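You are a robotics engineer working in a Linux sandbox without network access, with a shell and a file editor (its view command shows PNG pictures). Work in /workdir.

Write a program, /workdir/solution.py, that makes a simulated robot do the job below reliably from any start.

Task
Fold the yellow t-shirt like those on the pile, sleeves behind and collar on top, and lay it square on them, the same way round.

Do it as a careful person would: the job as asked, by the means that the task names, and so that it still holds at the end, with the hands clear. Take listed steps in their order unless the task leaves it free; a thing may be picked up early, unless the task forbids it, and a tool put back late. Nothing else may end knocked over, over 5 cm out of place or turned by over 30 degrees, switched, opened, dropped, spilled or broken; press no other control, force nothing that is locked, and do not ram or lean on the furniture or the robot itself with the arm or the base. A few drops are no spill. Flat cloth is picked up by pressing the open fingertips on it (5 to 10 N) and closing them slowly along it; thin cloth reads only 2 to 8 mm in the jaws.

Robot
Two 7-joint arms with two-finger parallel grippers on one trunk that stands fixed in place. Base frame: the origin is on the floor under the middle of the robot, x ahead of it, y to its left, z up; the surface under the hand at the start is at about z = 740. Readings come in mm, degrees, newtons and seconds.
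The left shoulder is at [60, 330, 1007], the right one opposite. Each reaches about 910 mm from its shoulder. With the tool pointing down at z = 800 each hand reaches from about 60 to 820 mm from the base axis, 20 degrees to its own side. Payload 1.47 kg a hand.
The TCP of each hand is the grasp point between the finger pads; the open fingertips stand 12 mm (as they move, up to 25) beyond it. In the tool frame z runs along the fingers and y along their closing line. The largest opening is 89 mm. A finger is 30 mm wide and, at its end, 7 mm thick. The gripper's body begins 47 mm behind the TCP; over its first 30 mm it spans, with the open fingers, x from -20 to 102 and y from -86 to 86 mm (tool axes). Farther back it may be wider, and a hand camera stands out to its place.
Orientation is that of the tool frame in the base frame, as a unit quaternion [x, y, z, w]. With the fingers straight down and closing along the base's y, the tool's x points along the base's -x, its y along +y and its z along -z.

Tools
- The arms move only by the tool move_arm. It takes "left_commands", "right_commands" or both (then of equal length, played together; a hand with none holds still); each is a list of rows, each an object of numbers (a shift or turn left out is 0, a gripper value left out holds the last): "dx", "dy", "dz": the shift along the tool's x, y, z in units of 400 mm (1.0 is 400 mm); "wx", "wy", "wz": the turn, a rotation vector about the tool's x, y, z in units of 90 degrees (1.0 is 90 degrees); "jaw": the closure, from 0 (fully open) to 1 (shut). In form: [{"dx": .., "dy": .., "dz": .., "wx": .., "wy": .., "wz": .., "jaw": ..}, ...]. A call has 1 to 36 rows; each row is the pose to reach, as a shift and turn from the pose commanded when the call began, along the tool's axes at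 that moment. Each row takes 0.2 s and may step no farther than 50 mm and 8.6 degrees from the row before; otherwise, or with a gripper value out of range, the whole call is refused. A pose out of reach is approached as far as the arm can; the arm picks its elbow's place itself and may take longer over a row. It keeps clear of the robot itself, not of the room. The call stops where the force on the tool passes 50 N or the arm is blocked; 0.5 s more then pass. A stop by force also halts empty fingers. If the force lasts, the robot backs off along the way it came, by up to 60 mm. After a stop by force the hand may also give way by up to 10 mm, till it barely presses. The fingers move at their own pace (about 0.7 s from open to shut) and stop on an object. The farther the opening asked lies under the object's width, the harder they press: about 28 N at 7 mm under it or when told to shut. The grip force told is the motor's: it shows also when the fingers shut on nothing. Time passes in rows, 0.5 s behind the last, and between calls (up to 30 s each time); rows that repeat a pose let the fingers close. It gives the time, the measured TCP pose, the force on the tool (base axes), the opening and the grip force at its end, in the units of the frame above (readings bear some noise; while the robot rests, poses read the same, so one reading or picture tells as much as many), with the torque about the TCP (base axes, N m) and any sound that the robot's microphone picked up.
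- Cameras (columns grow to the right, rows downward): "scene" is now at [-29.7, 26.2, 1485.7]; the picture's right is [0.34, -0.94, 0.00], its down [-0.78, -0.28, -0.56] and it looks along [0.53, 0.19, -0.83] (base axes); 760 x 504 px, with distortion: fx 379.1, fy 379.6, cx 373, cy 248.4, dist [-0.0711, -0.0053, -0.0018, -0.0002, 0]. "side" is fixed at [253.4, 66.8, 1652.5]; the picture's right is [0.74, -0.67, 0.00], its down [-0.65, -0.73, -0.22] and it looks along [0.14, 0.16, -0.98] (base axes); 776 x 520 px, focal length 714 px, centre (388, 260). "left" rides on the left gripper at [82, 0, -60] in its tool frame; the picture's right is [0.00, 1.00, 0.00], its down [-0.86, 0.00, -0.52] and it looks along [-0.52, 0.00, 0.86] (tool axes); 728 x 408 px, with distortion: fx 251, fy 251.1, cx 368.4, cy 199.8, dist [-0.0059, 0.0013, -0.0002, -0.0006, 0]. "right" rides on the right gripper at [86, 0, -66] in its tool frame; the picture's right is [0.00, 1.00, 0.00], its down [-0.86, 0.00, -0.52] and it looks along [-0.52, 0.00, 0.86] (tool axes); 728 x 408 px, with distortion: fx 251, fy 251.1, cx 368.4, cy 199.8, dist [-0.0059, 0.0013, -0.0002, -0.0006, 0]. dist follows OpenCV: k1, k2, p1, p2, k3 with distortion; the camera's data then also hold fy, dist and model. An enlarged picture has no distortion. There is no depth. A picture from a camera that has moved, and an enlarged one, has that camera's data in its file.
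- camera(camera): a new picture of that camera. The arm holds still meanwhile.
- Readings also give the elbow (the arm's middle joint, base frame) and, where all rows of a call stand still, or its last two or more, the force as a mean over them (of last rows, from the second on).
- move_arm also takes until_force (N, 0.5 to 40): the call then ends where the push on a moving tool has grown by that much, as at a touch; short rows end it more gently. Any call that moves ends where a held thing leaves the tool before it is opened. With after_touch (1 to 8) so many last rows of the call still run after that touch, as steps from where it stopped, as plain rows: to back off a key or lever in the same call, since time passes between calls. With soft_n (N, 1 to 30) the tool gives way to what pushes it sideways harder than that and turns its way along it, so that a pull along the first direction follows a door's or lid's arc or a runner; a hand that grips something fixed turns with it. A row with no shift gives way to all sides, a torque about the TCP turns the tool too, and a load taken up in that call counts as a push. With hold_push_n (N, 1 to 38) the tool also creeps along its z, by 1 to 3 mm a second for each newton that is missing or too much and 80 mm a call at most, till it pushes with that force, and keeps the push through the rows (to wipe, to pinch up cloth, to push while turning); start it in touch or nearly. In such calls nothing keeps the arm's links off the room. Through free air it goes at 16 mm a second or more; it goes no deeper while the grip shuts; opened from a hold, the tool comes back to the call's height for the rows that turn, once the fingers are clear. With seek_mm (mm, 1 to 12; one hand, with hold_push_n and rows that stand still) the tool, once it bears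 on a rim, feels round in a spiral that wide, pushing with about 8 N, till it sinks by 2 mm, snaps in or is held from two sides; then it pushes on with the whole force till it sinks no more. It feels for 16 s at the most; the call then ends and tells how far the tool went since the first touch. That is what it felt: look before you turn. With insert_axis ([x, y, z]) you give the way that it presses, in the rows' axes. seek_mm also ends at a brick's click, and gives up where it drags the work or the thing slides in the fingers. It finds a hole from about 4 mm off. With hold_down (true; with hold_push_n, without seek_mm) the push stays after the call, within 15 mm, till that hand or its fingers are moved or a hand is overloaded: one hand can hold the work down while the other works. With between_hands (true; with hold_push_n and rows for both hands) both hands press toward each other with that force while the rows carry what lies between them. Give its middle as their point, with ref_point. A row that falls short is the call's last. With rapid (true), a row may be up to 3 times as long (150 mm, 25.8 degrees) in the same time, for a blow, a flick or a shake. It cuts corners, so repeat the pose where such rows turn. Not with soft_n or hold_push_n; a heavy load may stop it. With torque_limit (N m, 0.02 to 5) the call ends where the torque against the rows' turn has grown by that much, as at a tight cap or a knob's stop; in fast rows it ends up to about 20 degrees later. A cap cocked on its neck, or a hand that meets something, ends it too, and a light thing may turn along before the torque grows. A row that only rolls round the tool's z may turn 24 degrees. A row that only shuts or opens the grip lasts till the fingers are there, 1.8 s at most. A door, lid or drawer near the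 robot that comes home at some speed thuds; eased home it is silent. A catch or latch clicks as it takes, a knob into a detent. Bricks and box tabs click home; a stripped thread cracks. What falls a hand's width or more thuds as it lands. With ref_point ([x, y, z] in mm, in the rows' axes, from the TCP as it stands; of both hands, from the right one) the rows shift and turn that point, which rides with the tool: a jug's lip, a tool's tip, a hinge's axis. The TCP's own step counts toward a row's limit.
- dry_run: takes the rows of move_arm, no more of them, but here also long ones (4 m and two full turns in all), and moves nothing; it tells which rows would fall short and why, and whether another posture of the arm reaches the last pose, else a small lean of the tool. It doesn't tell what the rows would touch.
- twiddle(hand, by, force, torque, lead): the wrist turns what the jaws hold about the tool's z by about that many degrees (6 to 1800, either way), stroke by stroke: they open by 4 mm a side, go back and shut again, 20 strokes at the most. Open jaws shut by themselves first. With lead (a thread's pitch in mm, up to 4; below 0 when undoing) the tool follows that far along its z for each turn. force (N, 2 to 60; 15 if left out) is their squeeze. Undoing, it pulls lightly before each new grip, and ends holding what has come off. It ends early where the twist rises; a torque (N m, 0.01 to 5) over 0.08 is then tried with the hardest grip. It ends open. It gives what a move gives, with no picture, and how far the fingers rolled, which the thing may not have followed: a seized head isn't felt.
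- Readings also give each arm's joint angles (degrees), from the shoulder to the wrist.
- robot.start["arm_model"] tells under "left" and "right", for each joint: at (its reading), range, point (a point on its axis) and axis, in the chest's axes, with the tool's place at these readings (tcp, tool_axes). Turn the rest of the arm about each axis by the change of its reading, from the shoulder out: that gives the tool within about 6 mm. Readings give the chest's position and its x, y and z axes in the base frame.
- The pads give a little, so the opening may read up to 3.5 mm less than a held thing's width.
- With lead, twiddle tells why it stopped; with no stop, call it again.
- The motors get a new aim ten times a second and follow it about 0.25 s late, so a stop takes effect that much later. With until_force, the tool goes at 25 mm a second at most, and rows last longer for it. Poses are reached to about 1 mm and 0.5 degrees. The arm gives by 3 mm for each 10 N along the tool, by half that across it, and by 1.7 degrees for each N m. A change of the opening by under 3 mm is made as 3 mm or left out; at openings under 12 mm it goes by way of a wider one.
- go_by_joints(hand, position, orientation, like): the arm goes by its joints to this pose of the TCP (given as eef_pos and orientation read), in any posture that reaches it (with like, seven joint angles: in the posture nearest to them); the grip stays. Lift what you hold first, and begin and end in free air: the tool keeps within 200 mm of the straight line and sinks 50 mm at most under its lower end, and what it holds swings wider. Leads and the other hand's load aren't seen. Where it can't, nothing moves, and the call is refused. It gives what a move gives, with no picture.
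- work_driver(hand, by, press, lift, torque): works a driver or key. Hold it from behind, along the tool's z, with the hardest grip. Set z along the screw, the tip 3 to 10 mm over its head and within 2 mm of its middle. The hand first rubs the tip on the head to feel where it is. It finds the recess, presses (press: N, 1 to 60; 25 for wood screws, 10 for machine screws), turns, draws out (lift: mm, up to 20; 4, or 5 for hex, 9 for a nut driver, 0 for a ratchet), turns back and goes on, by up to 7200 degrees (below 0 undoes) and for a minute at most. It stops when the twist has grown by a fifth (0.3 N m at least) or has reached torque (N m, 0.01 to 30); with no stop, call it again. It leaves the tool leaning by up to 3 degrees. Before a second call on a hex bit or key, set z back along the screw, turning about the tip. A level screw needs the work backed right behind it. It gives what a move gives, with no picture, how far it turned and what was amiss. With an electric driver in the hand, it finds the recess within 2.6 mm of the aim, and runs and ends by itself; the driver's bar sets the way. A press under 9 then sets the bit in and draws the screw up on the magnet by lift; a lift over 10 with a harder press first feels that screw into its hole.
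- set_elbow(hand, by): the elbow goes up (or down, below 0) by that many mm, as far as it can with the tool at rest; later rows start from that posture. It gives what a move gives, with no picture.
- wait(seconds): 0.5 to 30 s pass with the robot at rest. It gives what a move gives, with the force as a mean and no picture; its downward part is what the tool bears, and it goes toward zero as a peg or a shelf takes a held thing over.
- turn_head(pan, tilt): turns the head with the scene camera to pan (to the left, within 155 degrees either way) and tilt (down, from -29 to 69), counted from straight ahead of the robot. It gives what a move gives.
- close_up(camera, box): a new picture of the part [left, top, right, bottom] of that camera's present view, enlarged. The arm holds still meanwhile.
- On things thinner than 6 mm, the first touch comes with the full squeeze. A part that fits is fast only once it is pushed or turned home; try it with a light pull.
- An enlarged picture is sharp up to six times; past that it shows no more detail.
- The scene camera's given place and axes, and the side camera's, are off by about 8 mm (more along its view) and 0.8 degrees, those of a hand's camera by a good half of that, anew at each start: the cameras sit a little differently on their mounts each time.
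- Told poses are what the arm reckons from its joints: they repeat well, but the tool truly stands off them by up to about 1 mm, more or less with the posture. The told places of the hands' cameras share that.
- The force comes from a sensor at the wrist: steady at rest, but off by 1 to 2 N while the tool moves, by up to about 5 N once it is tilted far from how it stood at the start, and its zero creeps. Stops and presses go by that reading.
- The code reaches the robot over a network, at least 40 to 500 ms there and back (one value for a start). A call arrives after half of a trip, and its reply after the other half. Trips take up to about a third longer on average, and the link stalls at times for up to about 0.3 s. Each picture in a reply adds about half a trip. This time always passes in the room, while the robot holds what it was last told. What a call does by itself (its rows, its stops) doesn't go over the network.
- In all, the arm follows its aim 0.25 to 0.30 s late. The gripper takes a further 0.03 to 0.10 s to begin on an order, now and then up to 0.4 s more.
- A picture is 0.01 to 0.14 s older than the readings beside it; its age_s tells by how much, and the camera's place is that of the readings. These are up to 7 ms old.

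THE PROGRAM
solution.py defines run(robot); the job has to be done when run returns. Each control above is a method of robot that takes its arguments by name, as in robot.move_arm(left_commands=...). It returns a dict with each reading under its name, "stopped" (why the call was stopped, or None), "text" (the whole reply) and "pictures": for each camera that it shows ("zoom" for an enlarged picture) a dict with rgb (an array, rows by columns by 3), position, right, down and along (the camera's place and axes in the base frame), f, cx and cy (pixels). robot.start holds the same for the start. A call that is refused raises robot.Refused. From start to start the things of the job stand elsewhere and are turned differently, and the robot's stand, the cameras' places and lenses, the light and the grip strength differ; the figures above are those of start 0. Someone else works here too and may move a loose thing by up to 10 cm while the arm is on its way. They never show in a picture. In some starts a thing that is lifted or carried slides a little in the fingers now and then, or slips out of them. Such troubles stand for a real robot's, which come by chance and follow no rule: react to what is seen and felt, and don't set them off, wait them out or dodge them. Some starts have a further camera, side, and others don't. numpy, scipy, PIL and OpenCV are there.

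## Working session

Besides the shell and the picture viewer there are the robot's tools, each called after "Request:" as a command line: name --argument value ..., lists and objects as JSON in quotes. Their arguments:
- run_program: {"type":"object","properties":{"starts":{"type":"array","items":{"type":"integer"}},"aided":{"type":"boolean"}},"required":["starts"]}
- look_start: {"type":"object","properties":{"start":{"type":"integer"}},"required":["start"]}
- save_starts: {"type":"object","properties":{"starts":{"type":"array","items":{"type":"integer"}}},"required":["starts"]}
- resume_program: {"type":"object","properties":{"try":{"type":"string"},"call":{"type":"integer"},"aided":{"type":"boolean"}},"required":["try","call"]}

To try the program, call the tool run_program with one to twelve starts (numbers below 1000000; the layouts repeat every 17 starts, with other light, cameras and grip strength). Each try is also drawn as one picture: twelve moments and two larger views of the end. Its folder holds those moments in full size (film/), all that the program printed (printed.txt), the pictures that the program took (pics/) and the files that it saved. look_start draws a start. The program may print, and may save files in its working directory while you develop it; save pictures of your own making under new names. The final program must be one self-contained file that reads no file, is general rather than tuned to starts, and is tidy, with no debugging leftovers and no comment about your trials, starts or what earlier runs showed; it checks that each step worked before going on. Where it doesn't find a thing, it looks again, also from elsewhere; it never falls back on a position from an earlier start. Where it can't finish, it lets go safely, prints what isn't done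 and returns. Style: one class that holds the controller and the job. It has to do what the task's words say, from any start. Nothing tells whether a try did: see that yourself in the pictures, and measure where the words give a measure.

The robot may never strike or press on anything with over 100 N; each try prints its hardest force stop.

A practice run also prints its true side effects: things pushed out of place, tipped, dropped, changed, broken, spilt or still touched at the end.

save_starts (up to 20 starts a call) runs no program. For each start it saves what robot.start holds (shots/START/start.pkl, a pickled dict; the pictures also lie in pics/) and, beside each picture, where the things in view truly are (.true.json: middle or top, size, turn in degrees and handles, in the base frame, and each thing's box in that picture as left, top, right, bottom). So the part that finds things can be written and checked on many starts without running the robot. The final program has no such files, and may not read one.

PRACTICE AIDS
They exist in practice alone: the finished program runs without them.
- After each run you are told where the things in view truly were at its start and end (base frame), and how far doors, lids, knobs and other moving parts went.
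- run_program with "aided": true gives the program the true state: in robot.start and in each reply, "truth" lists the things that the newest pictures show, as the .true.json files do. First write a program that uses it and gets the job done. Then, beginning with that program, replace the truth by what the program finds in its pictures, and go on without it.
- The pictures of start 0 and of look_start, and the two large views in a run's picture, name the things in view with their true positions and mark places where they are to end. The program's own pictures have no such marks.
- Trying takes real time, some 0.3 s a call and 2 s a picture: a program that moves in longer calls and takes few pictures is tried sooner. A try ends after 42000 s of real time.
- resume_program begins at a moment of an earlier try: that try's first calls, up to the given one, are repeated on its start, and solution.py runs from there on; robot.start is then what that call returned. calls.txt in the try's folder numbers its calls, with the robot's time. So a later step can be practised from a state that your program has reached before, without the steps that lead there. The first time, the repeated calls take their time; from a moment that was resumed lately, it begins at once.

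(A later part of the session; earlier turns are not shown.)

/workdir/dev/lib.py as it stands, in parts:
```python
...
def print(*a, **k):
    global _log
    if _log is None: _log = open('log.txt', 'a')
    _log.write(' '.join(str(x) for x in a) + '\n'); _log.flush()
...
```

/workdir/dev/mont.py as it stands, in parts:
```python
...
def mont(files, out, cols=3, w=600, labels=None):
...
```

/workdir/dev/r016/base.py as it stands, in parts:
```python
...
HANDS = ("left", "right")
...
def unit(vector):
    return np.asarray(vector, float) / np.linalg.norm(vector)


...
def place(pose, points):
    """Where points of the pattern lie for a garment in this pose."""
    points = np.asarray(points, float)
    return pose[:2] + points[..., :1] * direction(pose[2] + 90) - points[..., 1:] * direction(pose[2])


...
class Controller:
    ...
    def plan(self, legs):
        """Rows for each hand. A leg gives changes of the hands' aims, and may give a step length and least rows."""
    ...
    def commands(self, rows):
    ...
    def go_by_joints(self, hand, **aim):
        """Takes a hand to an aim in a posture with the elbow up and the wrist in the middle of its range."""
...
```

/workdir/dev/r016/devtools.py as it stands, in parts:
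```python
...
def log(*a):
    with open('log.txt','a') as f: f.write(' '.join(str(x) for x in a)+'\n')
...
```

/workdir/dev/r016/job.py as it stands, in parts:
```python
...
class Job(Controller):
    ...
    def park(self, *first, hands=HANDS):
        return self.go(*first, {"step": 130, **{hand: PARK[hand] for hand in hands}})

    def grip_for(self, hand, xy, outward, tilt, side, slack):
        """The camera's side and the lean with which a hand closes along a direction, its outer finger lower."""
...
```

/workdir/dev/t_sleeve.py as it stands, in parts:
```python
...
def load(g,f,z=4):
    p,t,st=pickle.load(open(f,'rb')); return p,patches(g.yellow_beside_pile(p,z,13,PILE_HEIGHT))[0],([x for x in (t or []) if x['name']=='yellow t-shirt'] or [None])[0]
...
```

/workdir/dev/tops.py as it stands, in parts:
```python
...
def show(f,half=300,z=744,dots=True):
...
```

View /workdir/dev/view/m1.png

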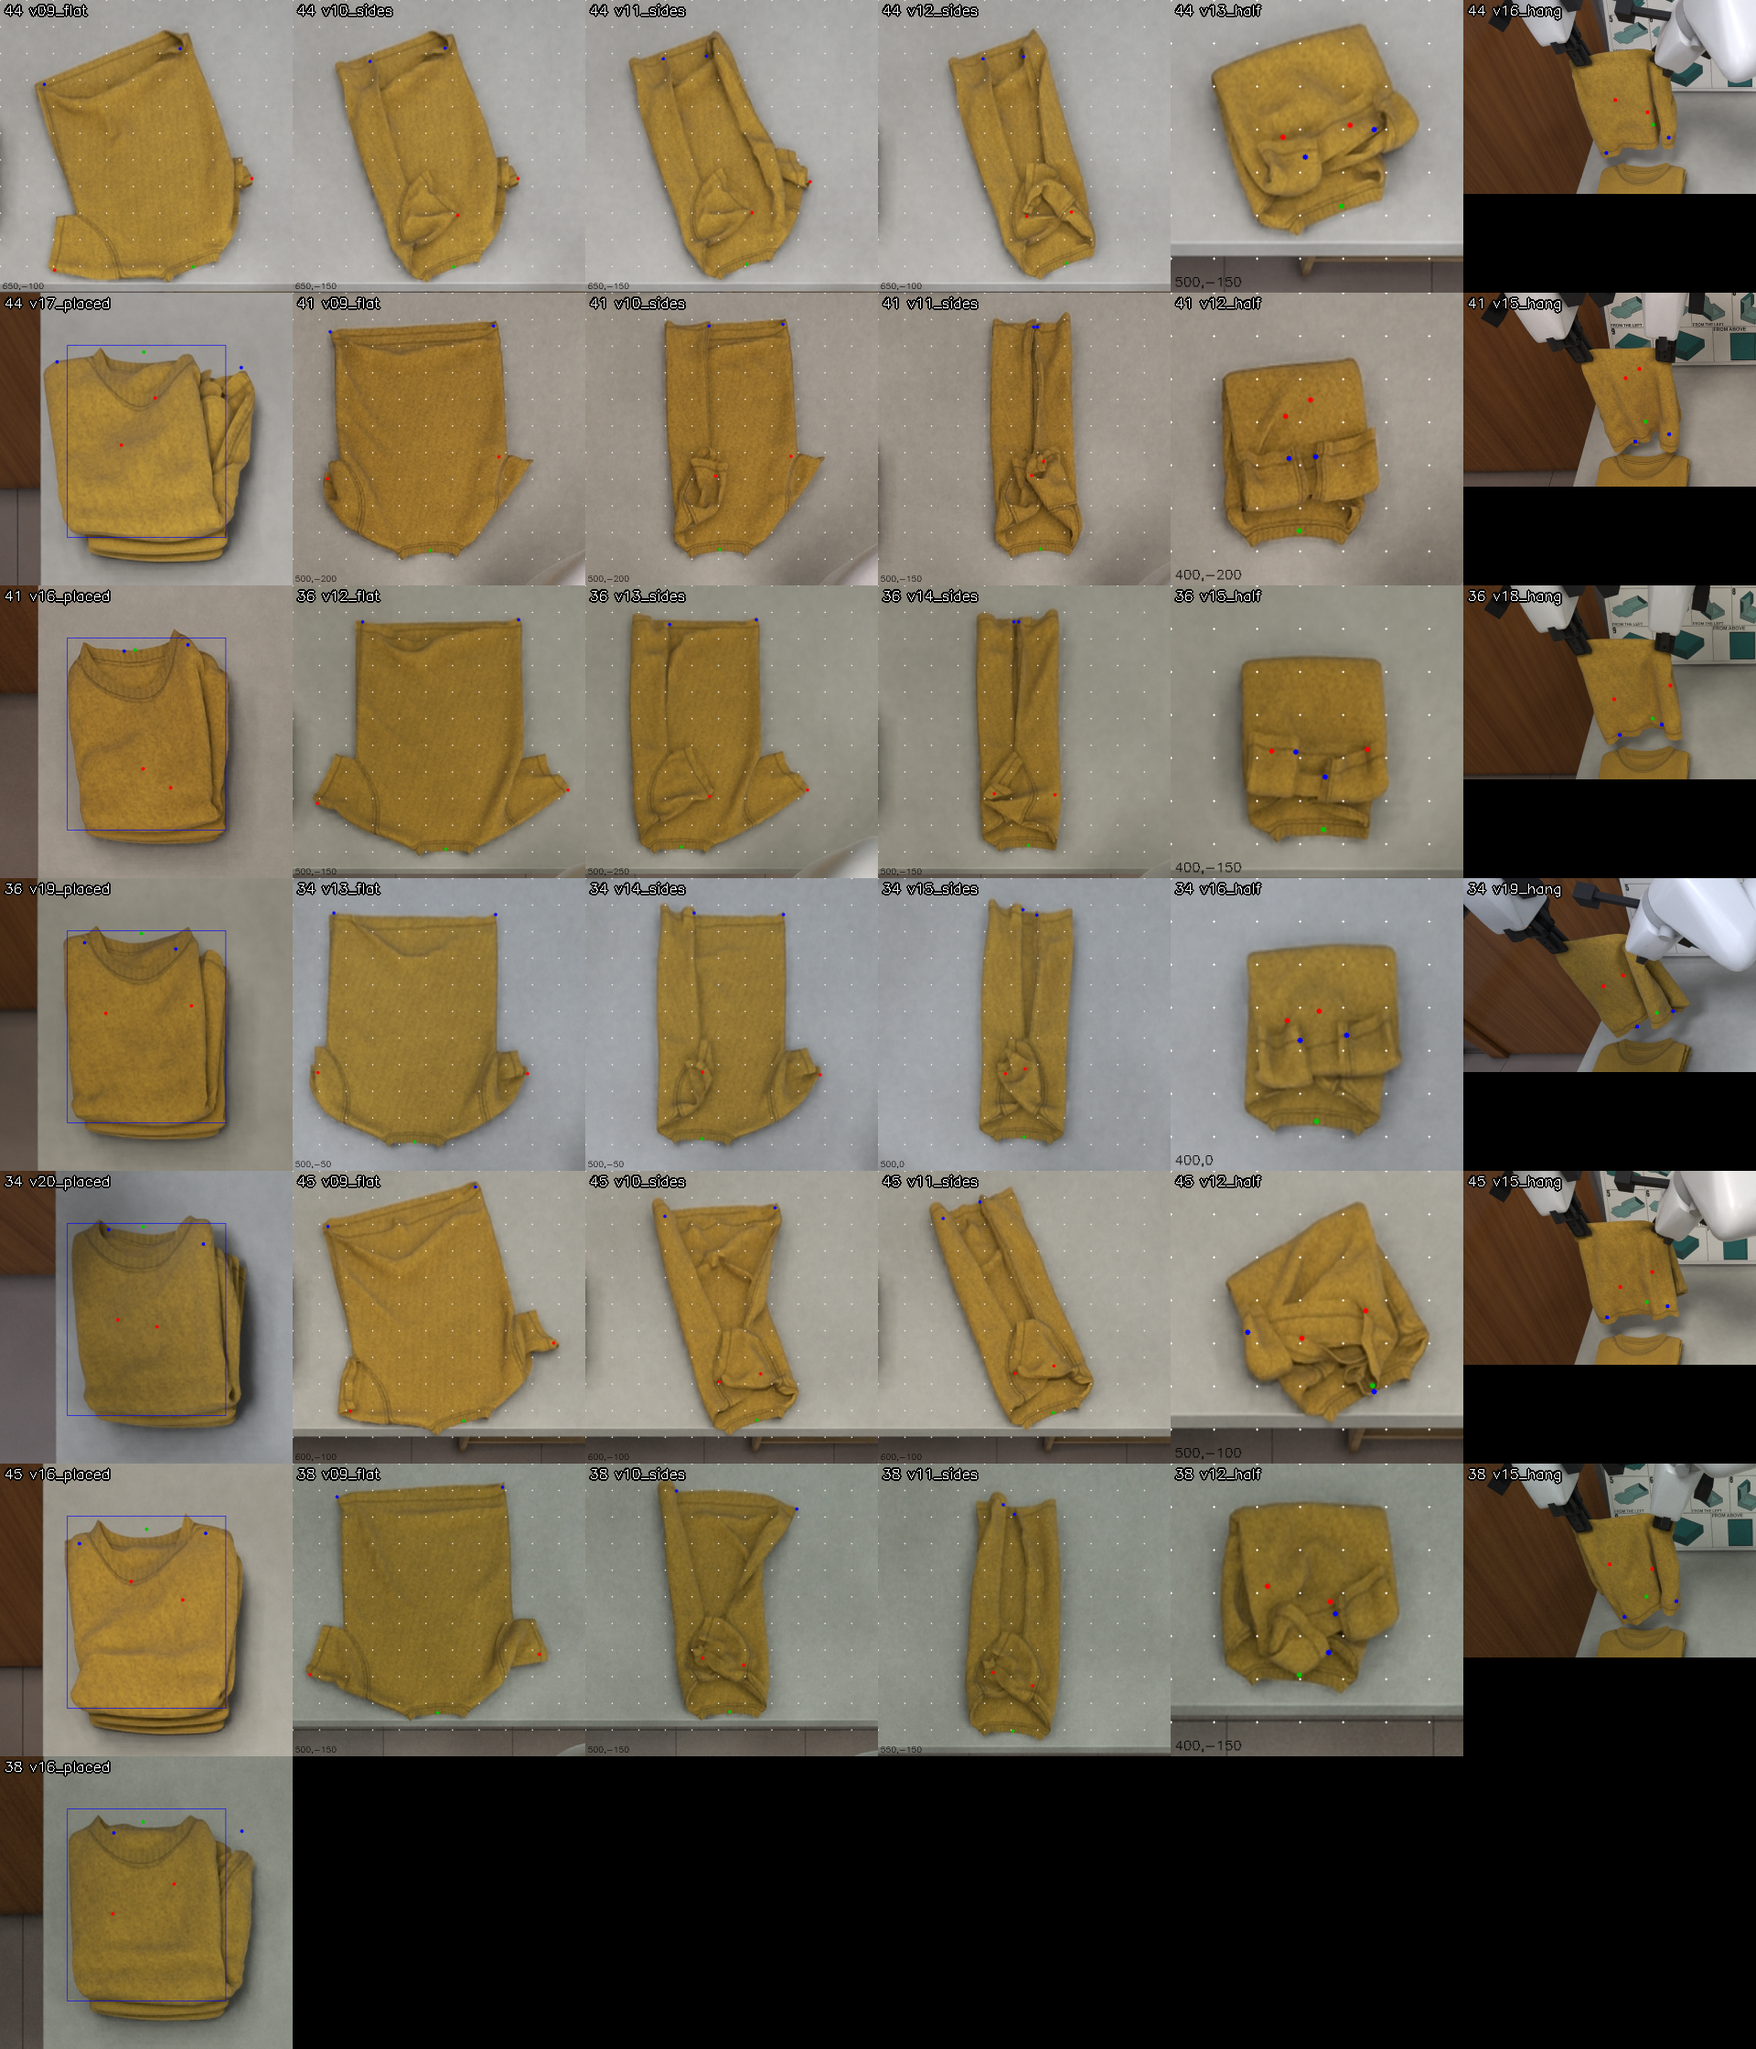

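View /workdir/dev/view/m.png

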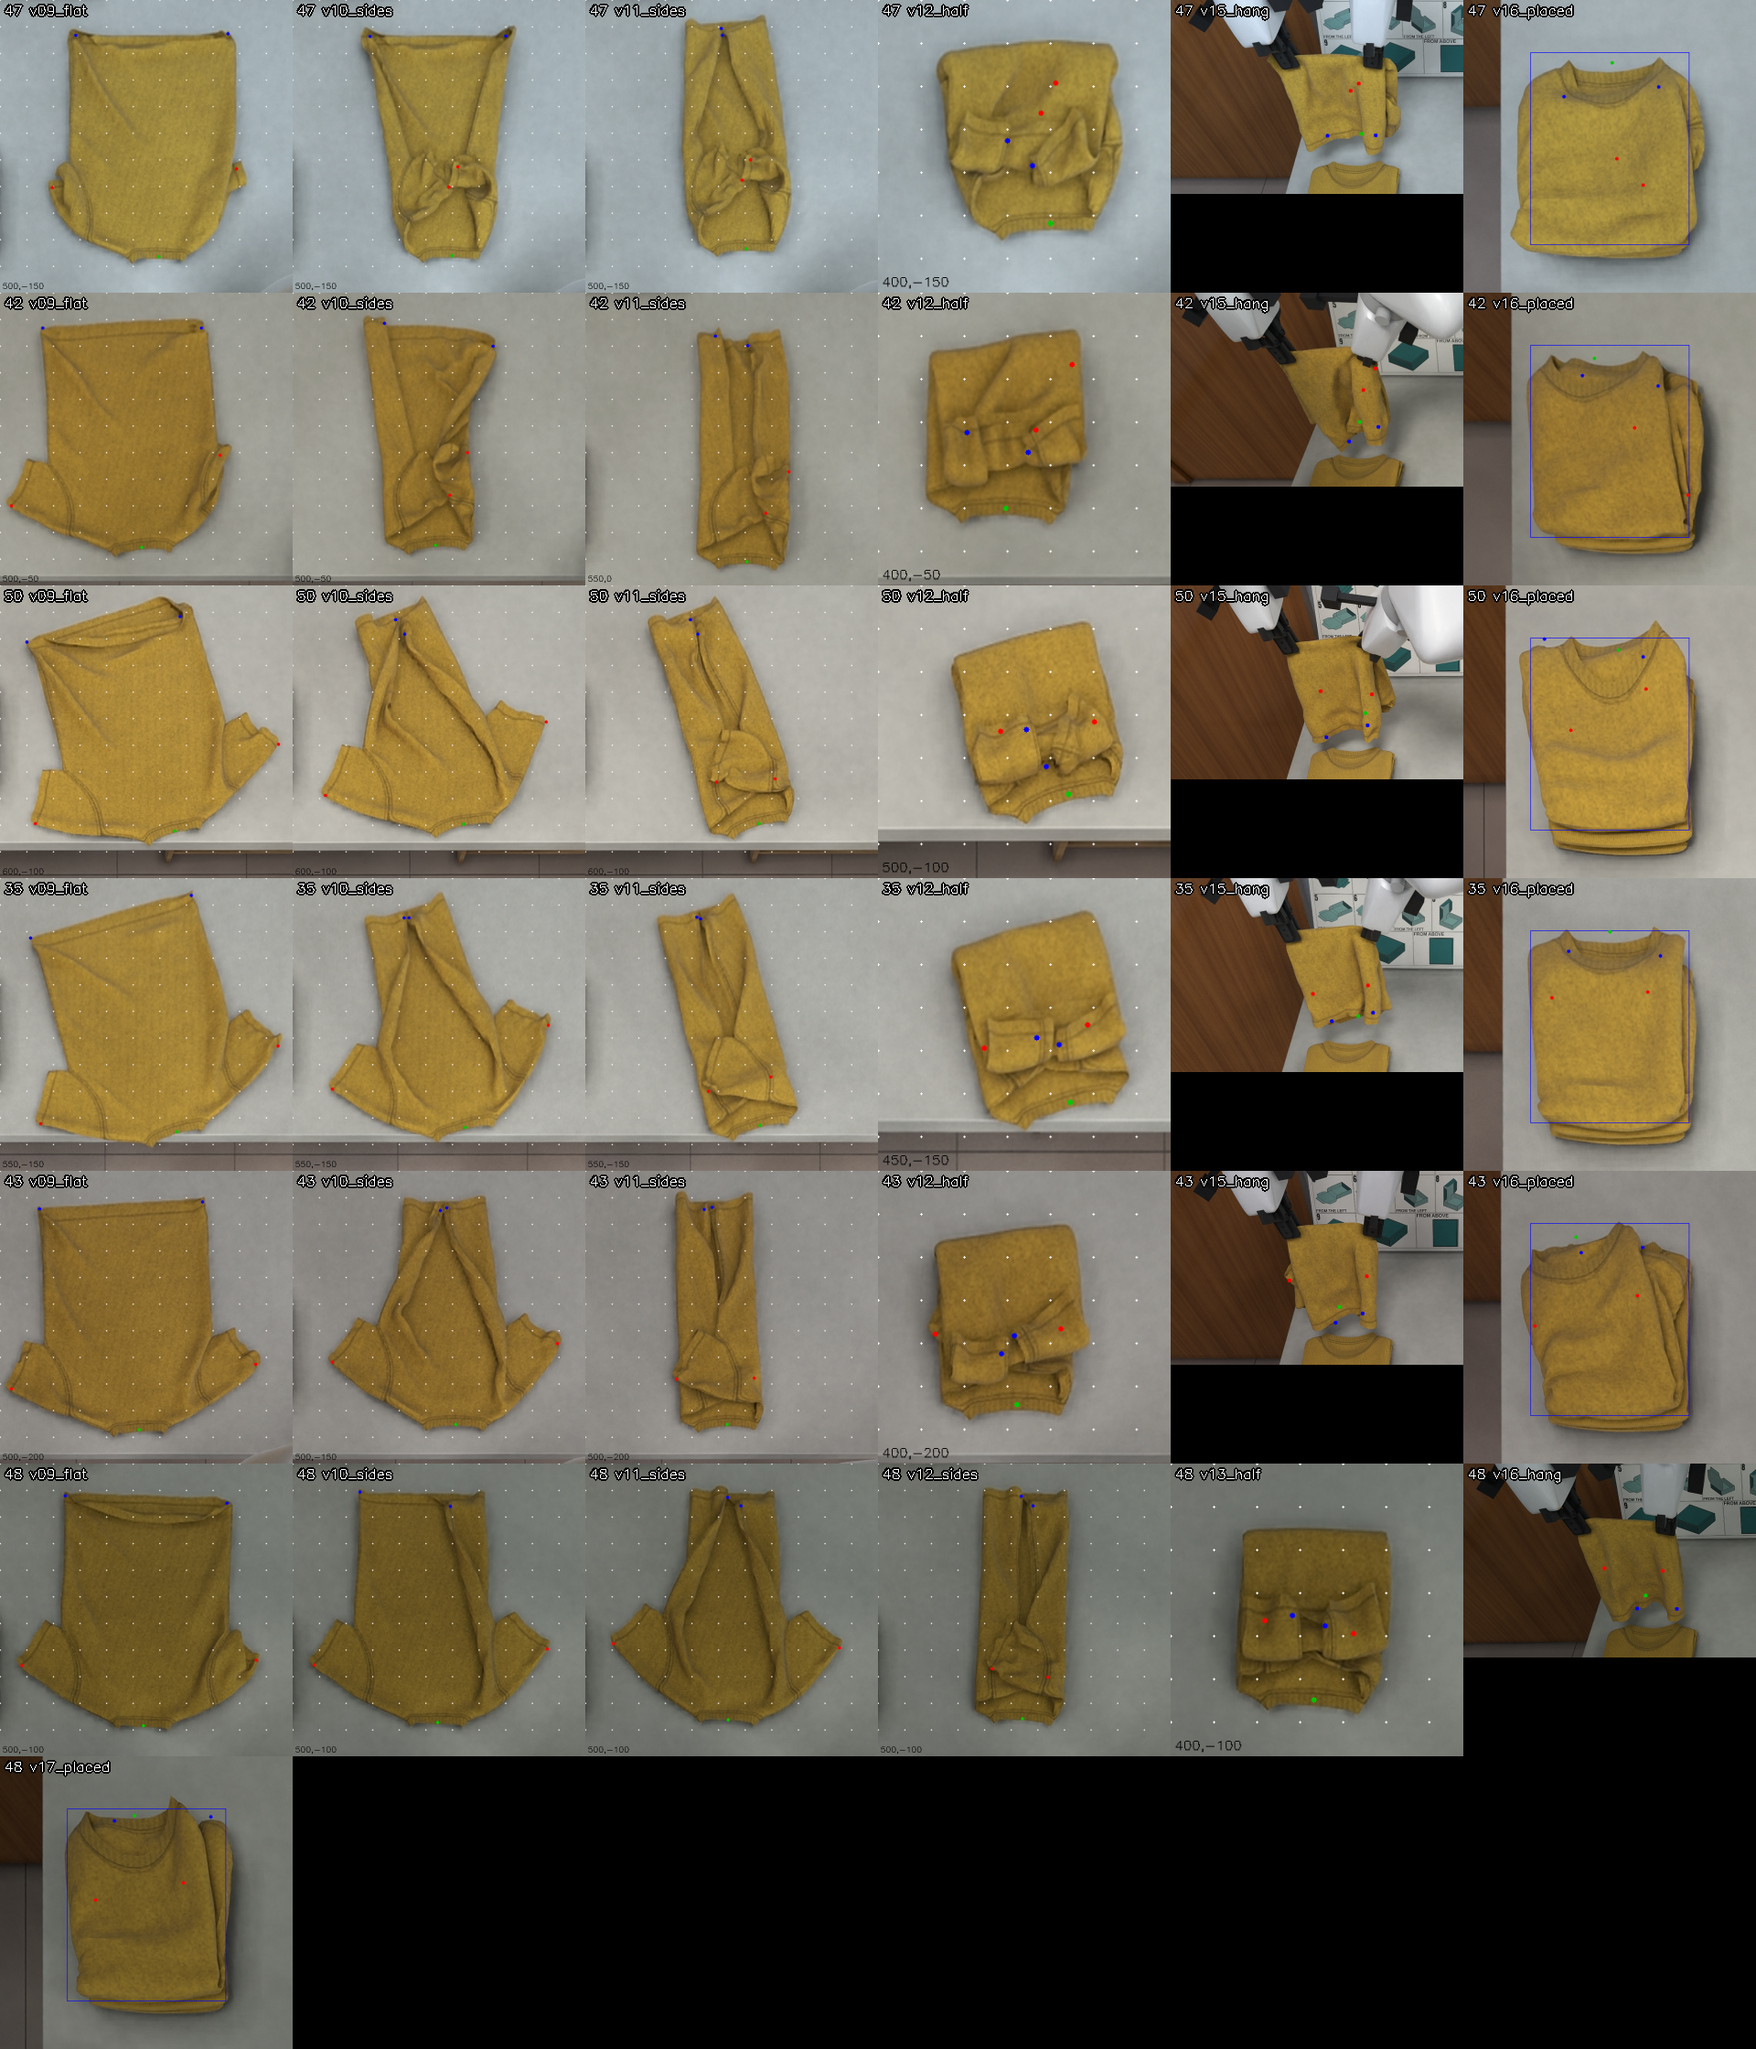

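```bash
cd /workdir; python3 - <<'E'
import sys,glob; sys.path.insert(0,'/workdir/dev')
import tops,views; from mont import mont
ims=[];ls=[]
for n in (44,42,47,41,35,48):
    fs=sorted(glob.glob(f'runs/016_start{n}/v*.pkl')); i=[k for k,f in enumerate(fs) if 'flat' in f][0]
    for f in fs[i-4:i+1]:
        k=f.split('/')[-1][4:-4]
        if k in('laid','flat','swap') and f!=fs[i-2]: ims.append(tops.show(f,300,746))
        elif k=='hang': ims.append(views.show(f))
        else: continue
        ls.append(f.split('start')[-1][:-4])
mont(ims,'dev/view/m.png',6,330,ls)
E
grep -n "NOT THERE" -B6 runs/016_start44/log.txt | cut -c1-150; grep -n "NOT THERE" -B4 runs/016_start48/log.txt | cut -c1-190; grep -E "pinched|move |margins|collar" runs/016_start44/log.txt | tail -18 | cut -c1-120
```

```text
111-      l [ 601.3 -295.7   14.1] F [-1.1, 0.4, 6.2] gap 2.0 27.7 q [37, 73, 33, 53, -82, 41, 68]
112-      r [ 846.3 -171.3    9.4] F [-1.2, -1.1, 6.1] gap 2.8 27.7 q [-6, 66, 24, 63, -14, 26, -10]
113-   pinched {'right': (2.3, 2.8), 'left': (5.2, 2.0)}
114-#46 move_arm rows 7 wall 123/2222 t=97.7 left hand out of reach, approached as far as the arm can: row 3 (row 3: the arm would meet the other arm;
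115-      l [ 582.2 -254.1   65.3] F [-0.5, -0.3, -0.1] gap 2.0 27.9 q [30, 63, 40, 64, -70, 51, 57]
116-      r [ 821.9 -121.4   57. ] F [0.1, -0.9, 0.0] gap 2.8 28.0 q [-12, 70, 50, 59, -49, 46, 11]
117:   NOT THERE
96-#42 wait rows 0 wall 50/1709 t=81.4
97-   pinched {'left': (1.2, 6.7), 'right': (1.3, 2.2)}
98-#43 move_arm rows 5 wall 116/1825 t=83.8 STOP stopped in row 4 (left hand): the held thing left the tool; the commanded pose is now the measured one
99-      l [663.1 -30.8  43.5] F [0.4, -0.3, 0.2] gap 0.0 16.2 q [20, 56, 17, 63, -10, 60, 31]
100:   NOT THERE
--
169-   pinch {'left': (array([480., -30.]), 88, array([-12., -10.])), 'right': (array([ 476., -168.]), 88, array([-12.,  10.]))}
170-#66 move_arm rows 8 wall 15/3450 t=140.5
171-      l [478.2 -28.2  22.7] F [0.6, 0.2, 0.1] gap 44.0 0.1 q [24, 34, 13, 103, 10, 50, 116]
172-      r [ 477.2 -169.4   27.8] F [-0.6, 1.1, -0.1] gap 43.7 0.0 q [19, 18, -3, 124, 19, 48, -86]
173:   NOT THERE
   pinched {'left': (3.5, 2.0)}
   pinched {'right': (2.5, 2.8)}
   pinched {'left': (2.0, 1.6), 'right': (3.1, 4.8)}
   move left hem [-144.  400.] [-25. 400.]
   move left sleeve [-236.  103.] [ 39. 103.]
   pinched {'left': (1.6, 2.4), 'right': (1.5, 2.0)}
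   collar [-9. -2.]
   move right hem [155. 400.] [  9. 400.]
   move right sleeve [175. 129.] [  5. 129.]
   pinched {'right': (2.3, 2.8), 'left': (5.2, 2.0)}
   collar [-5.  1.]
   move right sleeve [167. 128.] [ 13. 128.]
   pinched {'right': (4.7, 6.4)}
   collar [-5.  3.]
   pinched {'left': (1.7, 2.8), 'right': (2.0, 4.4)}
   pinched {'left': (5.8, 6.8), 'right': (5.0, 8.4)}
```

View /workdir/dev/view/m.png

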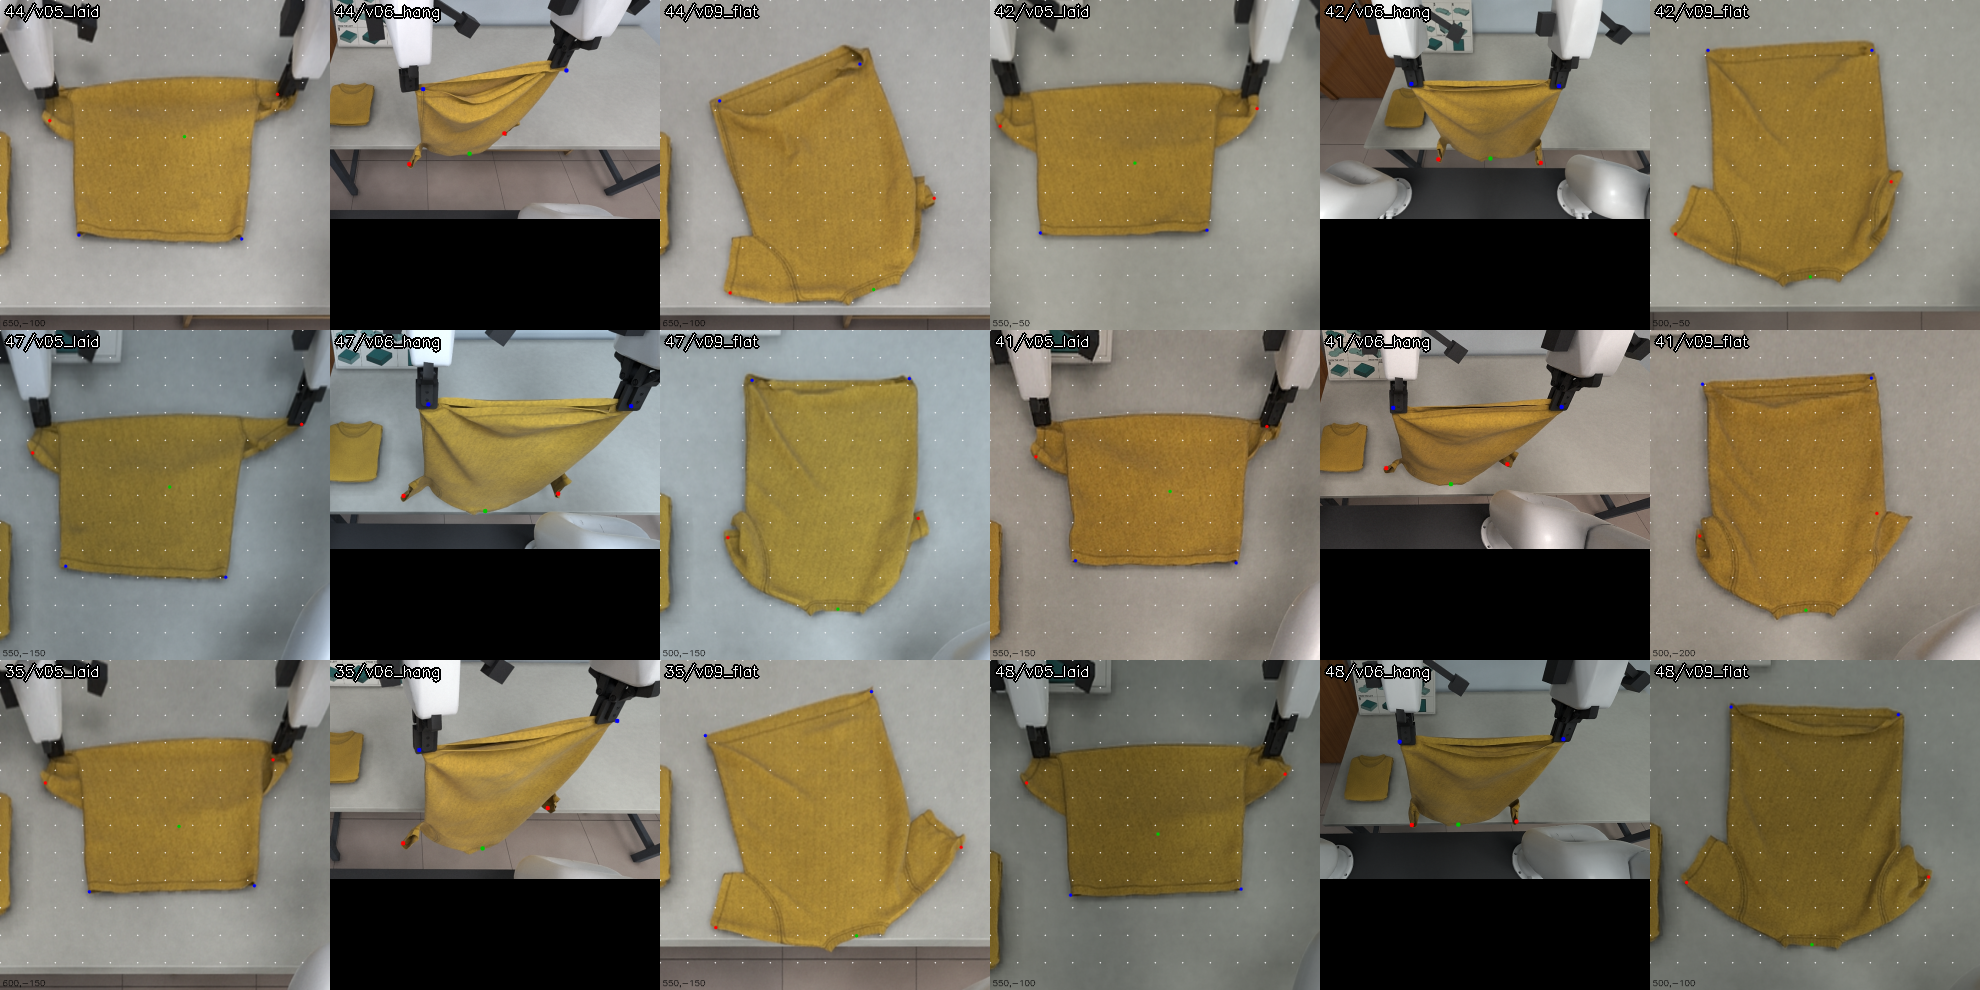

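```bash
cd /workdir; grep "meet the other" runs/016_start44/log.txt | cut -c1-420; grep -c "meet" runs/016_*/log.txt | tr '\n' ' '; python3 - <<'E'
import sys,glob,pickle,re; sys.path.insert(0,'/workdir/dev')
from base import *
np.set_printoptions(precision=0,suppress=True,linewidth=200)
def tips(st): return [np.array(st[h+'_eef_pos'])+Rotation.from_quat(st[h+'_orientation']).apply([0,0,24.6]) for h in HANDS]
rows=[]
for d in sorted(glob.glob('runs/01[56]_*')):
    fs=sorted(glob.glob(d+'/v*.pkl'))
    for i,f in enumerate(fs):
        if 'flat' in f and 'hang' in fs[i-3]:
            p,t,st=pickle.load(open(fs[i-3],'rb')); l,r=tips(st); m=(l+r)/2; u=unit(l-r); v=np.array([u[1],-u[0],0])
            sh=[x for x in t if x['name']=='yellow t-shirt'][0]; c=lambda P:np.array([(np.array(P)-m)@v,(np.array(P)-m)@u,P[2]-740])
            T=sorted([c(P) for P in sh['own_corners'][2:]],key=lambda P:-P[1]); N=c(sh['neck'])
            s2=[x for x in pickle.load(open(f,'rb'))[1] if x['name']=='yellow t-shirt'][0]; n2=np.array(s2['neck']); K=sorted([np.array(P)-n2 for P in s2['own_corners'][2:]],key=lambda P:-P[1])
            for k in (0,1): rows.append((round(abs(K[k]@u)),round(K[k]@v+15),int(K[k][2]),'LR'[k],T[k],N,d[-7:]))
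for r in sorted(rows,key=lambda r:r[0])[::1]: print(*r[:6])
E
cat > solution.py <<'E'
import sys; sys.path.insert(0,'/workdir/dev/r016')
import traceback, os, itertools
from devtools import *
class X(Traced,Job): pass
def run(robot):
  g=X(robot)
  try:
    g.go_by_joints("right", xy=(480, -480), z=135); g.go_by_joints("left", xy=(600, 200), z=165); g.park()
    for pose,sl,hd,arc,ls in itertools.product([(390,-110,197),(390,-110,192),(322,-149,191),(297,-132,184),(275,-160,180)],[(233,105),(180,110)],[400,425],[.38,.22],[-60,-130]):
        pose=np.array(pose,float); P={'right':(150,hd),'left':sl}; T={'right':(30,hd),'left':(210-sl[0],sl[1])}
        out={'right':pose[2]+90,'left':pose[2]+100}; S={h:place(pose,P[h]) for h in P}; E={h:place(pose,T[h]) for h in P}
        A={h:dict(g.grip_for(h,S[h],out[h],6,0 if h=='right' else ls,70),xy=S[h],z=80,gap=26) for h in P}
        legs=[{'step':130,**A},{h:dict(z=3,gap=0) for h in P}]; n=9
        for k in range(1,n+1):
            al,up=(1-np.cos(np.pi*k/n))/2,np.sin(np.pi*k/n)
            legs.append({h:dict(xy=S[h]+(E[h]-S[h])*al,z=3+12*k/n+arc*np.linalg.norm(E[h]-S[h])*up,lean=A[h]['lean']*(1-al)) for h in P})
        legs.append({h:dict(z=85) for h in P})
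        try:
            rows,_=g.plan(legs); r=robot.dry_run(**g.commands(rows)); log('DRY',pose,sl,hd,arc,ls,round(A['left']['side']),len(rows['left']),r['text'][:330].replace('\n',' '))
        except Exception as e: log('DRY',pose,sl,hd,arc,ls,'EXC',e)
  except Exception: log(traceback.format_exc())
E
```

```text
#46 move_arm rows 7 wall 123/2222 t=97.7 left hand out of reach, approached as far as the arm can: row 3 (row 3: the arm would meet the other arm; short by 24.0 mm and 5.0 degrees)
runs/016_start34/log.txt:0 runs/016_start35/log.txt:0 runs/016_start36/log.txt:0 runs/016_start38/log.txt:0 runs/016_start41/log.txt:0 runs/016_start42/log.txt:0 runs/016_start43/log.txt:0 runs/016_start44/log.txt:1 runs/016_start45/log.txt:0 runs/016_start47/log.txt:0 runs/016_start48/log.txt:0 runs/016_start50/log.txt:0 112 199 -1 R [  57. -209.  122.] [ 10. -39.  37.]
130 190 -1 R [  37. -206.  123.] [  3. -32.  41.]
134 111 -1 L [ 43. 143.  92.] [-26.  -1.  34.]
135 173 -1 R [  50. -200.  130.] [-25. -25.  44.]
143 154 6 R [  43. -175.  123.] [ 34. -69.  38.]
144 182 -1 R [  -8. -196.  116.] [-33. -22.  45.]
147 188 -1 R [ -70. -185.  130.] [-29. -18.  41.]
149 134 -1 L [ 33. 187. 111.] [-37.   5.  42.]
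150 71 13 R [ -28. -123.  101.] [47. 11. 46.]
153 184 1 R [  48. -184.  113.] [ -4. -37.  41.]
155 133 -1 L [ -3. 213. 120.] [-69.   5.  47.]
157 79 13 L [-41. 145. 102.] [ 6. -7. 33.]
160 139 -1 L [  4. 203. 110.] [-4.  6. 41.]
164 147 -1 R [  -4. -192.  113.] [-69.   5.  47.]
170 74 20 R [ -51. -127.   92.] [ 3. -0. 31.]
173 141 -1 R [  21. -179.  112.] [-37.   5.  42.]
179 146 1 R [  33. -206.  120.] [-27. -32.  42.]
182 145 -1 L [ 49. 215. 124.] [33. -6. 40.]
183 130 -1 R [ -13. -188.  111.] [-4.  6. 41.]
190 153 -1 L [ 36. 192. 110.] [-25. -25.  44.]
191 126 7 R [ -28. -167.  131.] [ 11. -34.  45.]
192 151 -1 L [ 37. 191. 107.] [  3. -32.  41.]
194 146 -1 L [ 15. 181.  91.] [36.  2. 38.]
194 147 -1 L [ 40. 174. 109.] [ -4. -37.  41.]
196 105 13 R [  28. -155.  101.] [ 37. -17.  41.]
197 139 -1 L [ 76. 189. 125.] [47. 11. 46.]
197 121 -1 R [ -24. -157.  112.] [  5. -36.  35.]
201 143 -1 L [-19. 197. 115.] [-33. -22.  45.]
204 126 7 R [ -40. -170.  135.] [-13. -43.  35.]
204 79 15 L [-24. 155.  98.] [  5. -36.  35.]
205 139 -1 L [ 26. 179. 108.] [-27. -32.  42.]
208 93 -1 L [ 15. 186. 102.] [-1. -6. 40.]
212 143 0 R [  11. -155.   99.] [33. -6. 40.]
212 137 -1 R [ -52. -164.  109.] [-39.  15.  38.]
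217 89 7 R [  52. -175.  116.] [17. -3. 47.]
219 138 3 R [ -28. -203.  129.] [-55. -36.  44.]
220 131 12 R [  -8. -217.  122.] [-53. -38.  41.]
224 135 0 R [ -50. -173.  114.] [-28. -37.  38.]
228 129 -1 L [-61. 171. 120.] [-39.  15.  38.]
229 113 4 R [  39. -192.  122.] [ 45. -21.  45.]
230 124 1 R [ -53. -219.  128.] [-83. -30.  55.]
231 101 3 R [ -37. -160.  103.] [ 3. -1. 40.]
231 112 4 L [-56. 171. 133.] [-3. 12. 47.]
231 125 0 R [ -20. -151.  100.] [ 23. -18.  33.]
232 111 2 R [ -35. -181.  104.] [ 6. -7. 33.]
234 95 0 L [ 12. 165. 103.] [ 45. -21.  45.]
234 122 2 R [ -54. -205.  129.] [-47.  -4.  32.]
235 97 4 R [ -25. -189.  102.] [-26.  -1.  34.]
236 96 7 R [ -15. -169.  114.] [-3. 12. 47.]
237 120 9 R [ -34. -131.  100.] [36.  2. 38.]
237 96 -1 L [ 26. 173. 105.] [ 37. -17.  41.]
237 107 -1 R [  -3. -199.  104.] [-1. -6. 40.]
240 86 1 L [-38. 147. 106.] [ 11. -34.  45.]
240 92 -1 L [-23. 186. 106.] [-55. -36.  44.]
241 112 9 L [-38. 223. 114.] [ 3. -0. 31.]
241 110 7 L [ 34. 189. 122.] [17. -3. 47.]
241 102 6 L [-20. 183.  98.] [ 23. -18.  33.]
244 94 -1 L [-53. 194. 115.] [-83. -30.  55.]
244 100 7 L [-37. 175. 115.] [ 3. -1. 40.]
244 98 -2 L [-38. 129.  99.] [-13. -43.  35.]
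245 103 1 L [-57. 178.  96.] [-47.  -4.  32.]
245 92 -1 L [-54. 166. 111.] [-29. -18.  41.]
246 99 2 L [ 13. 190. 107.] [ 10. -39.  37.]
247 85 3 L [-12. 175.  96.] [-53. -38.  41.]
254 82 4 L [-43. 155. 102.] [-28. -37.  38.]
256 64 0 L [ 17. 150.  91.] [ 34. -69.  38.]
```

Request:
run_program --starts '[10]' --aided true

```text
start 10: the program ran to its end; ended at 54 s after 83 calls; force stops 0; side effects: none; picture: runs/017_start10/film.png
truly, at the start (base frame, mm): yellow t-shirt middle [599.0, -4.0, 770.0], its own corners (two of the hem, then the upper outer ends) [[571.0, -22.0, 751.0], [597.0, -22.0, 741.0], [673.0, -76.0, 741.0], [556.0, 90.0, 742.0]], the middle of its top edge [640.0, 22.0, 742.0], 22% lying open; folded yellow t-shirt middle [592.0, 266.0, 771.0], turned -89.0 degrees; folded yellow t-shirt middle [602.0, 270.0, 750.0], turned -91.0 degrees
truly, at the end (base frame, mm): yellow t-shirt middle [599.0, -4.0, 770.0], its own corners (two of the hem, then the upper outer ends) [[571.0, -22.0, 751.0], [597.0, -22.0, 741.0], [673.0, -76.0, 741.0], [556.0, 90.0, 742.0]], the middle of its top edge [640.0, 22.0, 742.0], 22% lying open; folded yellow t-shirt middle [592.0, 266.0, 771.0], turned -89.0 degrees; folded yellow t-shirt middle [602.0, 270.0, 750.0], turned -91.0 degrees
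```

```bash
cd /workdir; grep DRY runs/017_start10/log.txt | head -3 | cut -c1-400; grep DRY runs/017_start10/log.txt | grep -vi "every row\|all rows" | sed 's/DRY //; s/the arm would meet the other arm/MEET/g' | cut -c1-170 | head -50; grep -c DRY runs/017_start10/log.txt
```

```text
DRY [ 390. -110.  197.] (233, 105) 400 0.38 -60 337 20 left hand would fall short: row 12 (row 12: the arm would meet the other arm; short by 38.0 mm and 5.0 degrees; another posture of the arm reaches the last pose)
DRY [ 390. -110.  197.] (233, 105) 400 0.38 -130 337 20 left hand would fall short: row 12 (row 12: the arm would meet the other arm; short by 38.0 mm and 5.0 degrees; another posture of the arm reaches the last pose)
DRY [ 390. -110.  197.] (233, 105) 400 0.22 -60 337 20 every row is in reach
[ 390. -110.  197.] (233, 105) 400 0.38 -60 337 20 left hand would fall short: row 12 (row 12: MEET; short by 38.0 mm and 5.0 degrees; another posture of the arm reaches 
[ 390. -110.  197.] (233, 105) 400 0.38 -130 337 20 left hand would fall short: row 12 (row 12: MEET; short by 38.0 mm and 5.0 degrees; another posture of the arm reaches
[ 390. -110.  197.] (233, 105) 425 0.38 -60 337 20 left hand would fall short: row 11, 12 (row 11: MEET; short by 8.0 mm and 1.0 degrees; another posture of the arm reach
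[ 390. -110.  197.] (233, 105) 425 0.38 -130 337 20 left hand would fall short: row 11, 12 (row 11: MEET; short by 8.0 mm and 1.0 degrees; another posture of the arm reac
[ 390. -110.  197.] (233, 105) 425 0.22 -60 337 20 left hand would fall short: row 12 (row 12: MEET; short by 24.0 mm and 4.0 degrees; another posture of the arm reaches 
[ 390. -110.  197.] (233, 105) 425 0.22 -130 337 20 left hand would fall short: row 12 (row 12: MEET; short by 24.0 mm and 4.0 degrees; another posture of the arm reaches
[ 390. -110.  197.] (180, 110) 400 0.38 -60 352 20 left hand would fall short: row 12, 13, 14 (row 12: MEET; short by 23.0 mm and 4.0 degrees; another posture of the arm 
[ 390. -110.  197.] (180, 110) 400 0.38 -130 352 20 left hand would fall short: row 12, 13, 14 (row 12: MEET; short by 23.0 mm and 4.0 degrees; another posture of the arm
[ 390. -110.  197.] (180, 110) 400 0.22 -60 352 20 left hand would fall short: row 12, 13, 14 (row 12: MEET; short by 15.0 mm and 3.0 degrees; another posture of the arm 
[ 390. -110.  197.] (180, 110) 400 0.22 -130 352 20 left hand would fall short: row 12, 13, 14 (row 12: MEET; short by 15.0 mm and 3.0 degrees; another posture of the arm
[ 390. -110.  197.] (180, 110) 425 0.22 -60 352 20 left hand would fall short: row 13 (row 13: MEET; short by 14.0 mm and 3.0 degrees; another posture of the arm reaches 
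[ 390. -110.  197.] (180, 110) 425 0.22 -130 352 20 left hand would fall short: row 13 (row 13: MEET; short by 14.0 mm and 3.0 degrees; another posture of the arm reaches
[ 390. -110.  192.] (233, 105) 400 0.38 -60 327 20 left hand would fall short: row 11, 12, 13, 14 (row 11: MEET; short by 7.0 mm and 1.0 degrees; another posture of the a
[ 390. -110.  192.] (233, 105) 400 0.38 -130 327 20 left hand would fall short: row 11, 12, 13, 14 (row 11: MEET; short by 7.0 mm and 1.0 degrees; another posture of the 
[ 390. -110.  192.] (233, 105) 400 0.22 -60 327 20 left hand would fall short: row 12, 13, 17 (row 12: MEET; short by 15.0 mm and 2.0 degrees; another posture of the arm 
[ 390. -110.  192.] (233, 105) 400 0.22 -130 327 20 left hand would fall short: row 12, 13, 17 (row 12: MEET; short by 15.0 mm and 2.0 degrees; another posture of the arm
[ 390. -110.  192.] (233, 105) 425 0.38 -60 327 20 left hand would fall short: row 11, 12, 13 (row 11: MEET; short by 20.0 mm and 2.0 degrees; another posture of the arm 
[ 390. -110.  192.] (233, 105) 425 0.38 -130 327 20 left hand would fall short: row 11, 12, 13 (row 11: MEET; short by 20.0 mm and 2.0 degrees; another posture of the arm
[ 390. -110.  192.] (233, 105) 425 0.22 -60 327 20 left hand would fall short: row 12, 13, 17 (row 12: MEET; short by 30.0 mm and 4.0 degrees; another posture of the arm 
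[ 390. -110.  192.] (233, 105) 425 0.22 -130 327 20 left hand would fall short: row 12, 13, 17 (row 12: MEET; short by 30.0 mm and 4.0 degrees; another posture of the arm
[ 390. -110.  192.] (180, 110) 400 0.38 -60 347 20 left hand would fall short: row 12, 13 (row 12: MEET; short by 11.0 mm and 2.0 degrees; another posture of the arm reac
[ 390. -110.  192.] (180, 110) 400 0.38 -130 347 20 left hand would fall short: row 12, 13 (row 12: MEET; short by 11.0 mm and 2.0 degrees; another posture of the arm rea
[ 390. -110.  192.] (180, 110) 400 0.22 -60 347 20 left hand would fall short: row 12, 13, 14 (row 12: MEET; short by 4.0 mm and 1.0 degrees; another posture of the arm r
[ 390. -110.  192.] (180, 110) 400 0.22 -130 347 20 left hand would fall short: row 12, 13, 14 (row 12: MEET; short by 4.0 mm and 1.0 degrees; another posture of the arm 
[ 390. -110.  192.] (180, 110) 425 0.38 -60 347 20 left hand would fall short: row 12 (row 12: MEET; short by 14.0 mm and 2.0 degrees; another posture of the arm reaches 
[ 390. -110.  192.] (180, 110) 425 0.38 -130 347 20 left hand would fall short: row 12 (row 12: MEET; short by 14.0 mm and 2.0 degrees; another posture of the arm reaches
[ 390. -110.  192.] (180, 110) 425 0.22 -60 347 20 left hand would fall short: row 12 (row 12: MEET; short by 12.0 mm and 2.0 degrees; another posture of the arm reaches 
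[ 390. -110.  192.] (180, 110) 425 0.22 -130 347 20 left hand would fall short: row 12 (row 12: MEET; short by 12.0 mm and 2.0 degrees; another posture of the arm reaches
[ 322. -149.  191.] (233, 105) 400 0.38 -60 331 20 left hand would fall short: row 12, 13 (row 12: MEET; short by 9.0 mm and 1.0 degrees; another posture of the arm reach
[ 322. -149.  191.] (233, 105) 400 0.38 -130 331 20 left hand would fall short: row 12, 13 (row 12: MEET; short by 9.0 mm and 1.0 degrees; another posture of the arm reac
[ 322. -149.  191.] (233, 105) 425 0.38 -60 331 20 left hand would fall short: row 12 (row 12: MEET; short by 25.0 mm and 3.0 degrees; another posture of the arm reaches 
[ 322. -149.  191.] (233, 105) 425 0.38 -130 331 20 left hand would fall short: row 12 (row 12: MEET; short by 25.0 mm and 3.0 degrees; another posture of the arm reaches
[ 322. -149.  191.] (233, 105) 425 0.22 -60 331 20 left hand would fall short: row 13 (row 13: MEET; short by 24.0 mm and 4.0 degrees; another posture of the arm reaches 
[ 322. -149.  191.] (233, 105) 425 0.22 -130 331 20 left hand would fall short: row 13 (row 13: MEET; short by 24.0 mm and 4.0 degrees; another posture of the arm reaches
[ 322. -149.  191.] (180, 110) 400 0.38 -60 346 20 left hand would fall short: row 19, 20 (row 19: MEET; short by 26.0 mm and 0.0 degrees; another posture of the arm reac
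[ 322. -149.  191.] (180, 110) 400 0.38 -130 251 20 left hand would fall short: row 15, 19, 20 (row 15: MEET; short by 13.0 mm and 4.0 degrees; another posture of the arm
[ 322. -149.  191.] (180, 110) 400 0.22 -60 346 20 left hand would fall short: row 16, 19, 20 (row 16: MEET; short by 21.0 mm and 4.0 degrees; another posture of the arm 
[ 322. -149.  191.] (180, 110) 400 0.22 -130 251 20 left hand would fall short: row 19, 20 (row 19: MEET; short by 26.0 mm and 0.0 degrees; another posture of the arm rea
[ 322. -149.  191.] (180, 110) 425 0.38 -60 346 20 left hand would fall short: row 13, 14, 15 (row 13: MEET; short by 4.0 mm and 1.0 degrees; another posture of the arm r
[ 322. -149.  191.] (180, 110) 425 0.38 -130 251 20 left hand would fall short: row 14, 15 (row 14: MEET; short by 10.0 mm and 3.0 degrees; another posture of the arm rea
[ 322. -149.  191.] (180, 110) 425 0.22 -60 346 20 left hand would fall short: row 15, 16 (row 15: MEET; short by 3.0 mm and 1.0 degrees; another posture of the arm reach
[ 322. -149.  191.] (180, 110) 425 0.22 -130 251 20 left hand would fall short: row 15 (row 15: MEET; short by 13.0 mm and 4.0 degrees; another posture of the arm reaches
[ 297. -132.  184.] (233, 105) 400 0.38 -60 329 20 left hand would fall short: row 13 (row 13: MEET; short by 15.0 mm and 2.0 degrees; another posture of the arm reaches 
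[ 297. -132.  184.] (233, 105) 400 0.38 -130 329 20 left hand would fall short: row 13 (row 13: MEET; short by 15.0 mm and 2.0 degrees; another posture of the arm reaches
[ 297. -132.  184.] (233, 105) 425 0.38 -60 329 20 left hand would fall short: row 12, 13 (row 12: MEET; short by 35.0 mm and 4.0 degrees; another posture of the arm reac
[ 297. -132.  184.] (233, 105) 425 0.38 -130 329 20 left hand would fall short: row 12, 13 (row 12: MEET; short by 35.0 mm and 4.0 degrees; another posture of the arm rea
[ 297. -132.  184.] (233, 105) 425 0.22 -60 329 20 left hand would fall short: row 13 (row 13: MEET; short by 12.0 mm and 1.0 degrees; another posture of the arm reaches 
[ 297. -132.  184.] (233, 105) 425 0.22 -130 329 20 left hand would fall short: row 13 (row 13: MEET; short by 12.0 mm and 1.0 degrees; another posture of the arm reaches
[ 297. -132.  184.] (180, 110) 400 0.38 -130 159 25 left hand would fall short: row 10, 11, 12, 13, 14, 15, 16, 17, 18, 19, 20, 21 (row 10: the arm would meet the robot's
[ 297. -132.  184.] (180, 110) 400 0.22 -130 159 25 left hand would fall short: row 10, 11, 12, 13, 14, 15, 16, 17, 18, 19, 20, 21 (row 10: the arm would meet the robot's
80
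```

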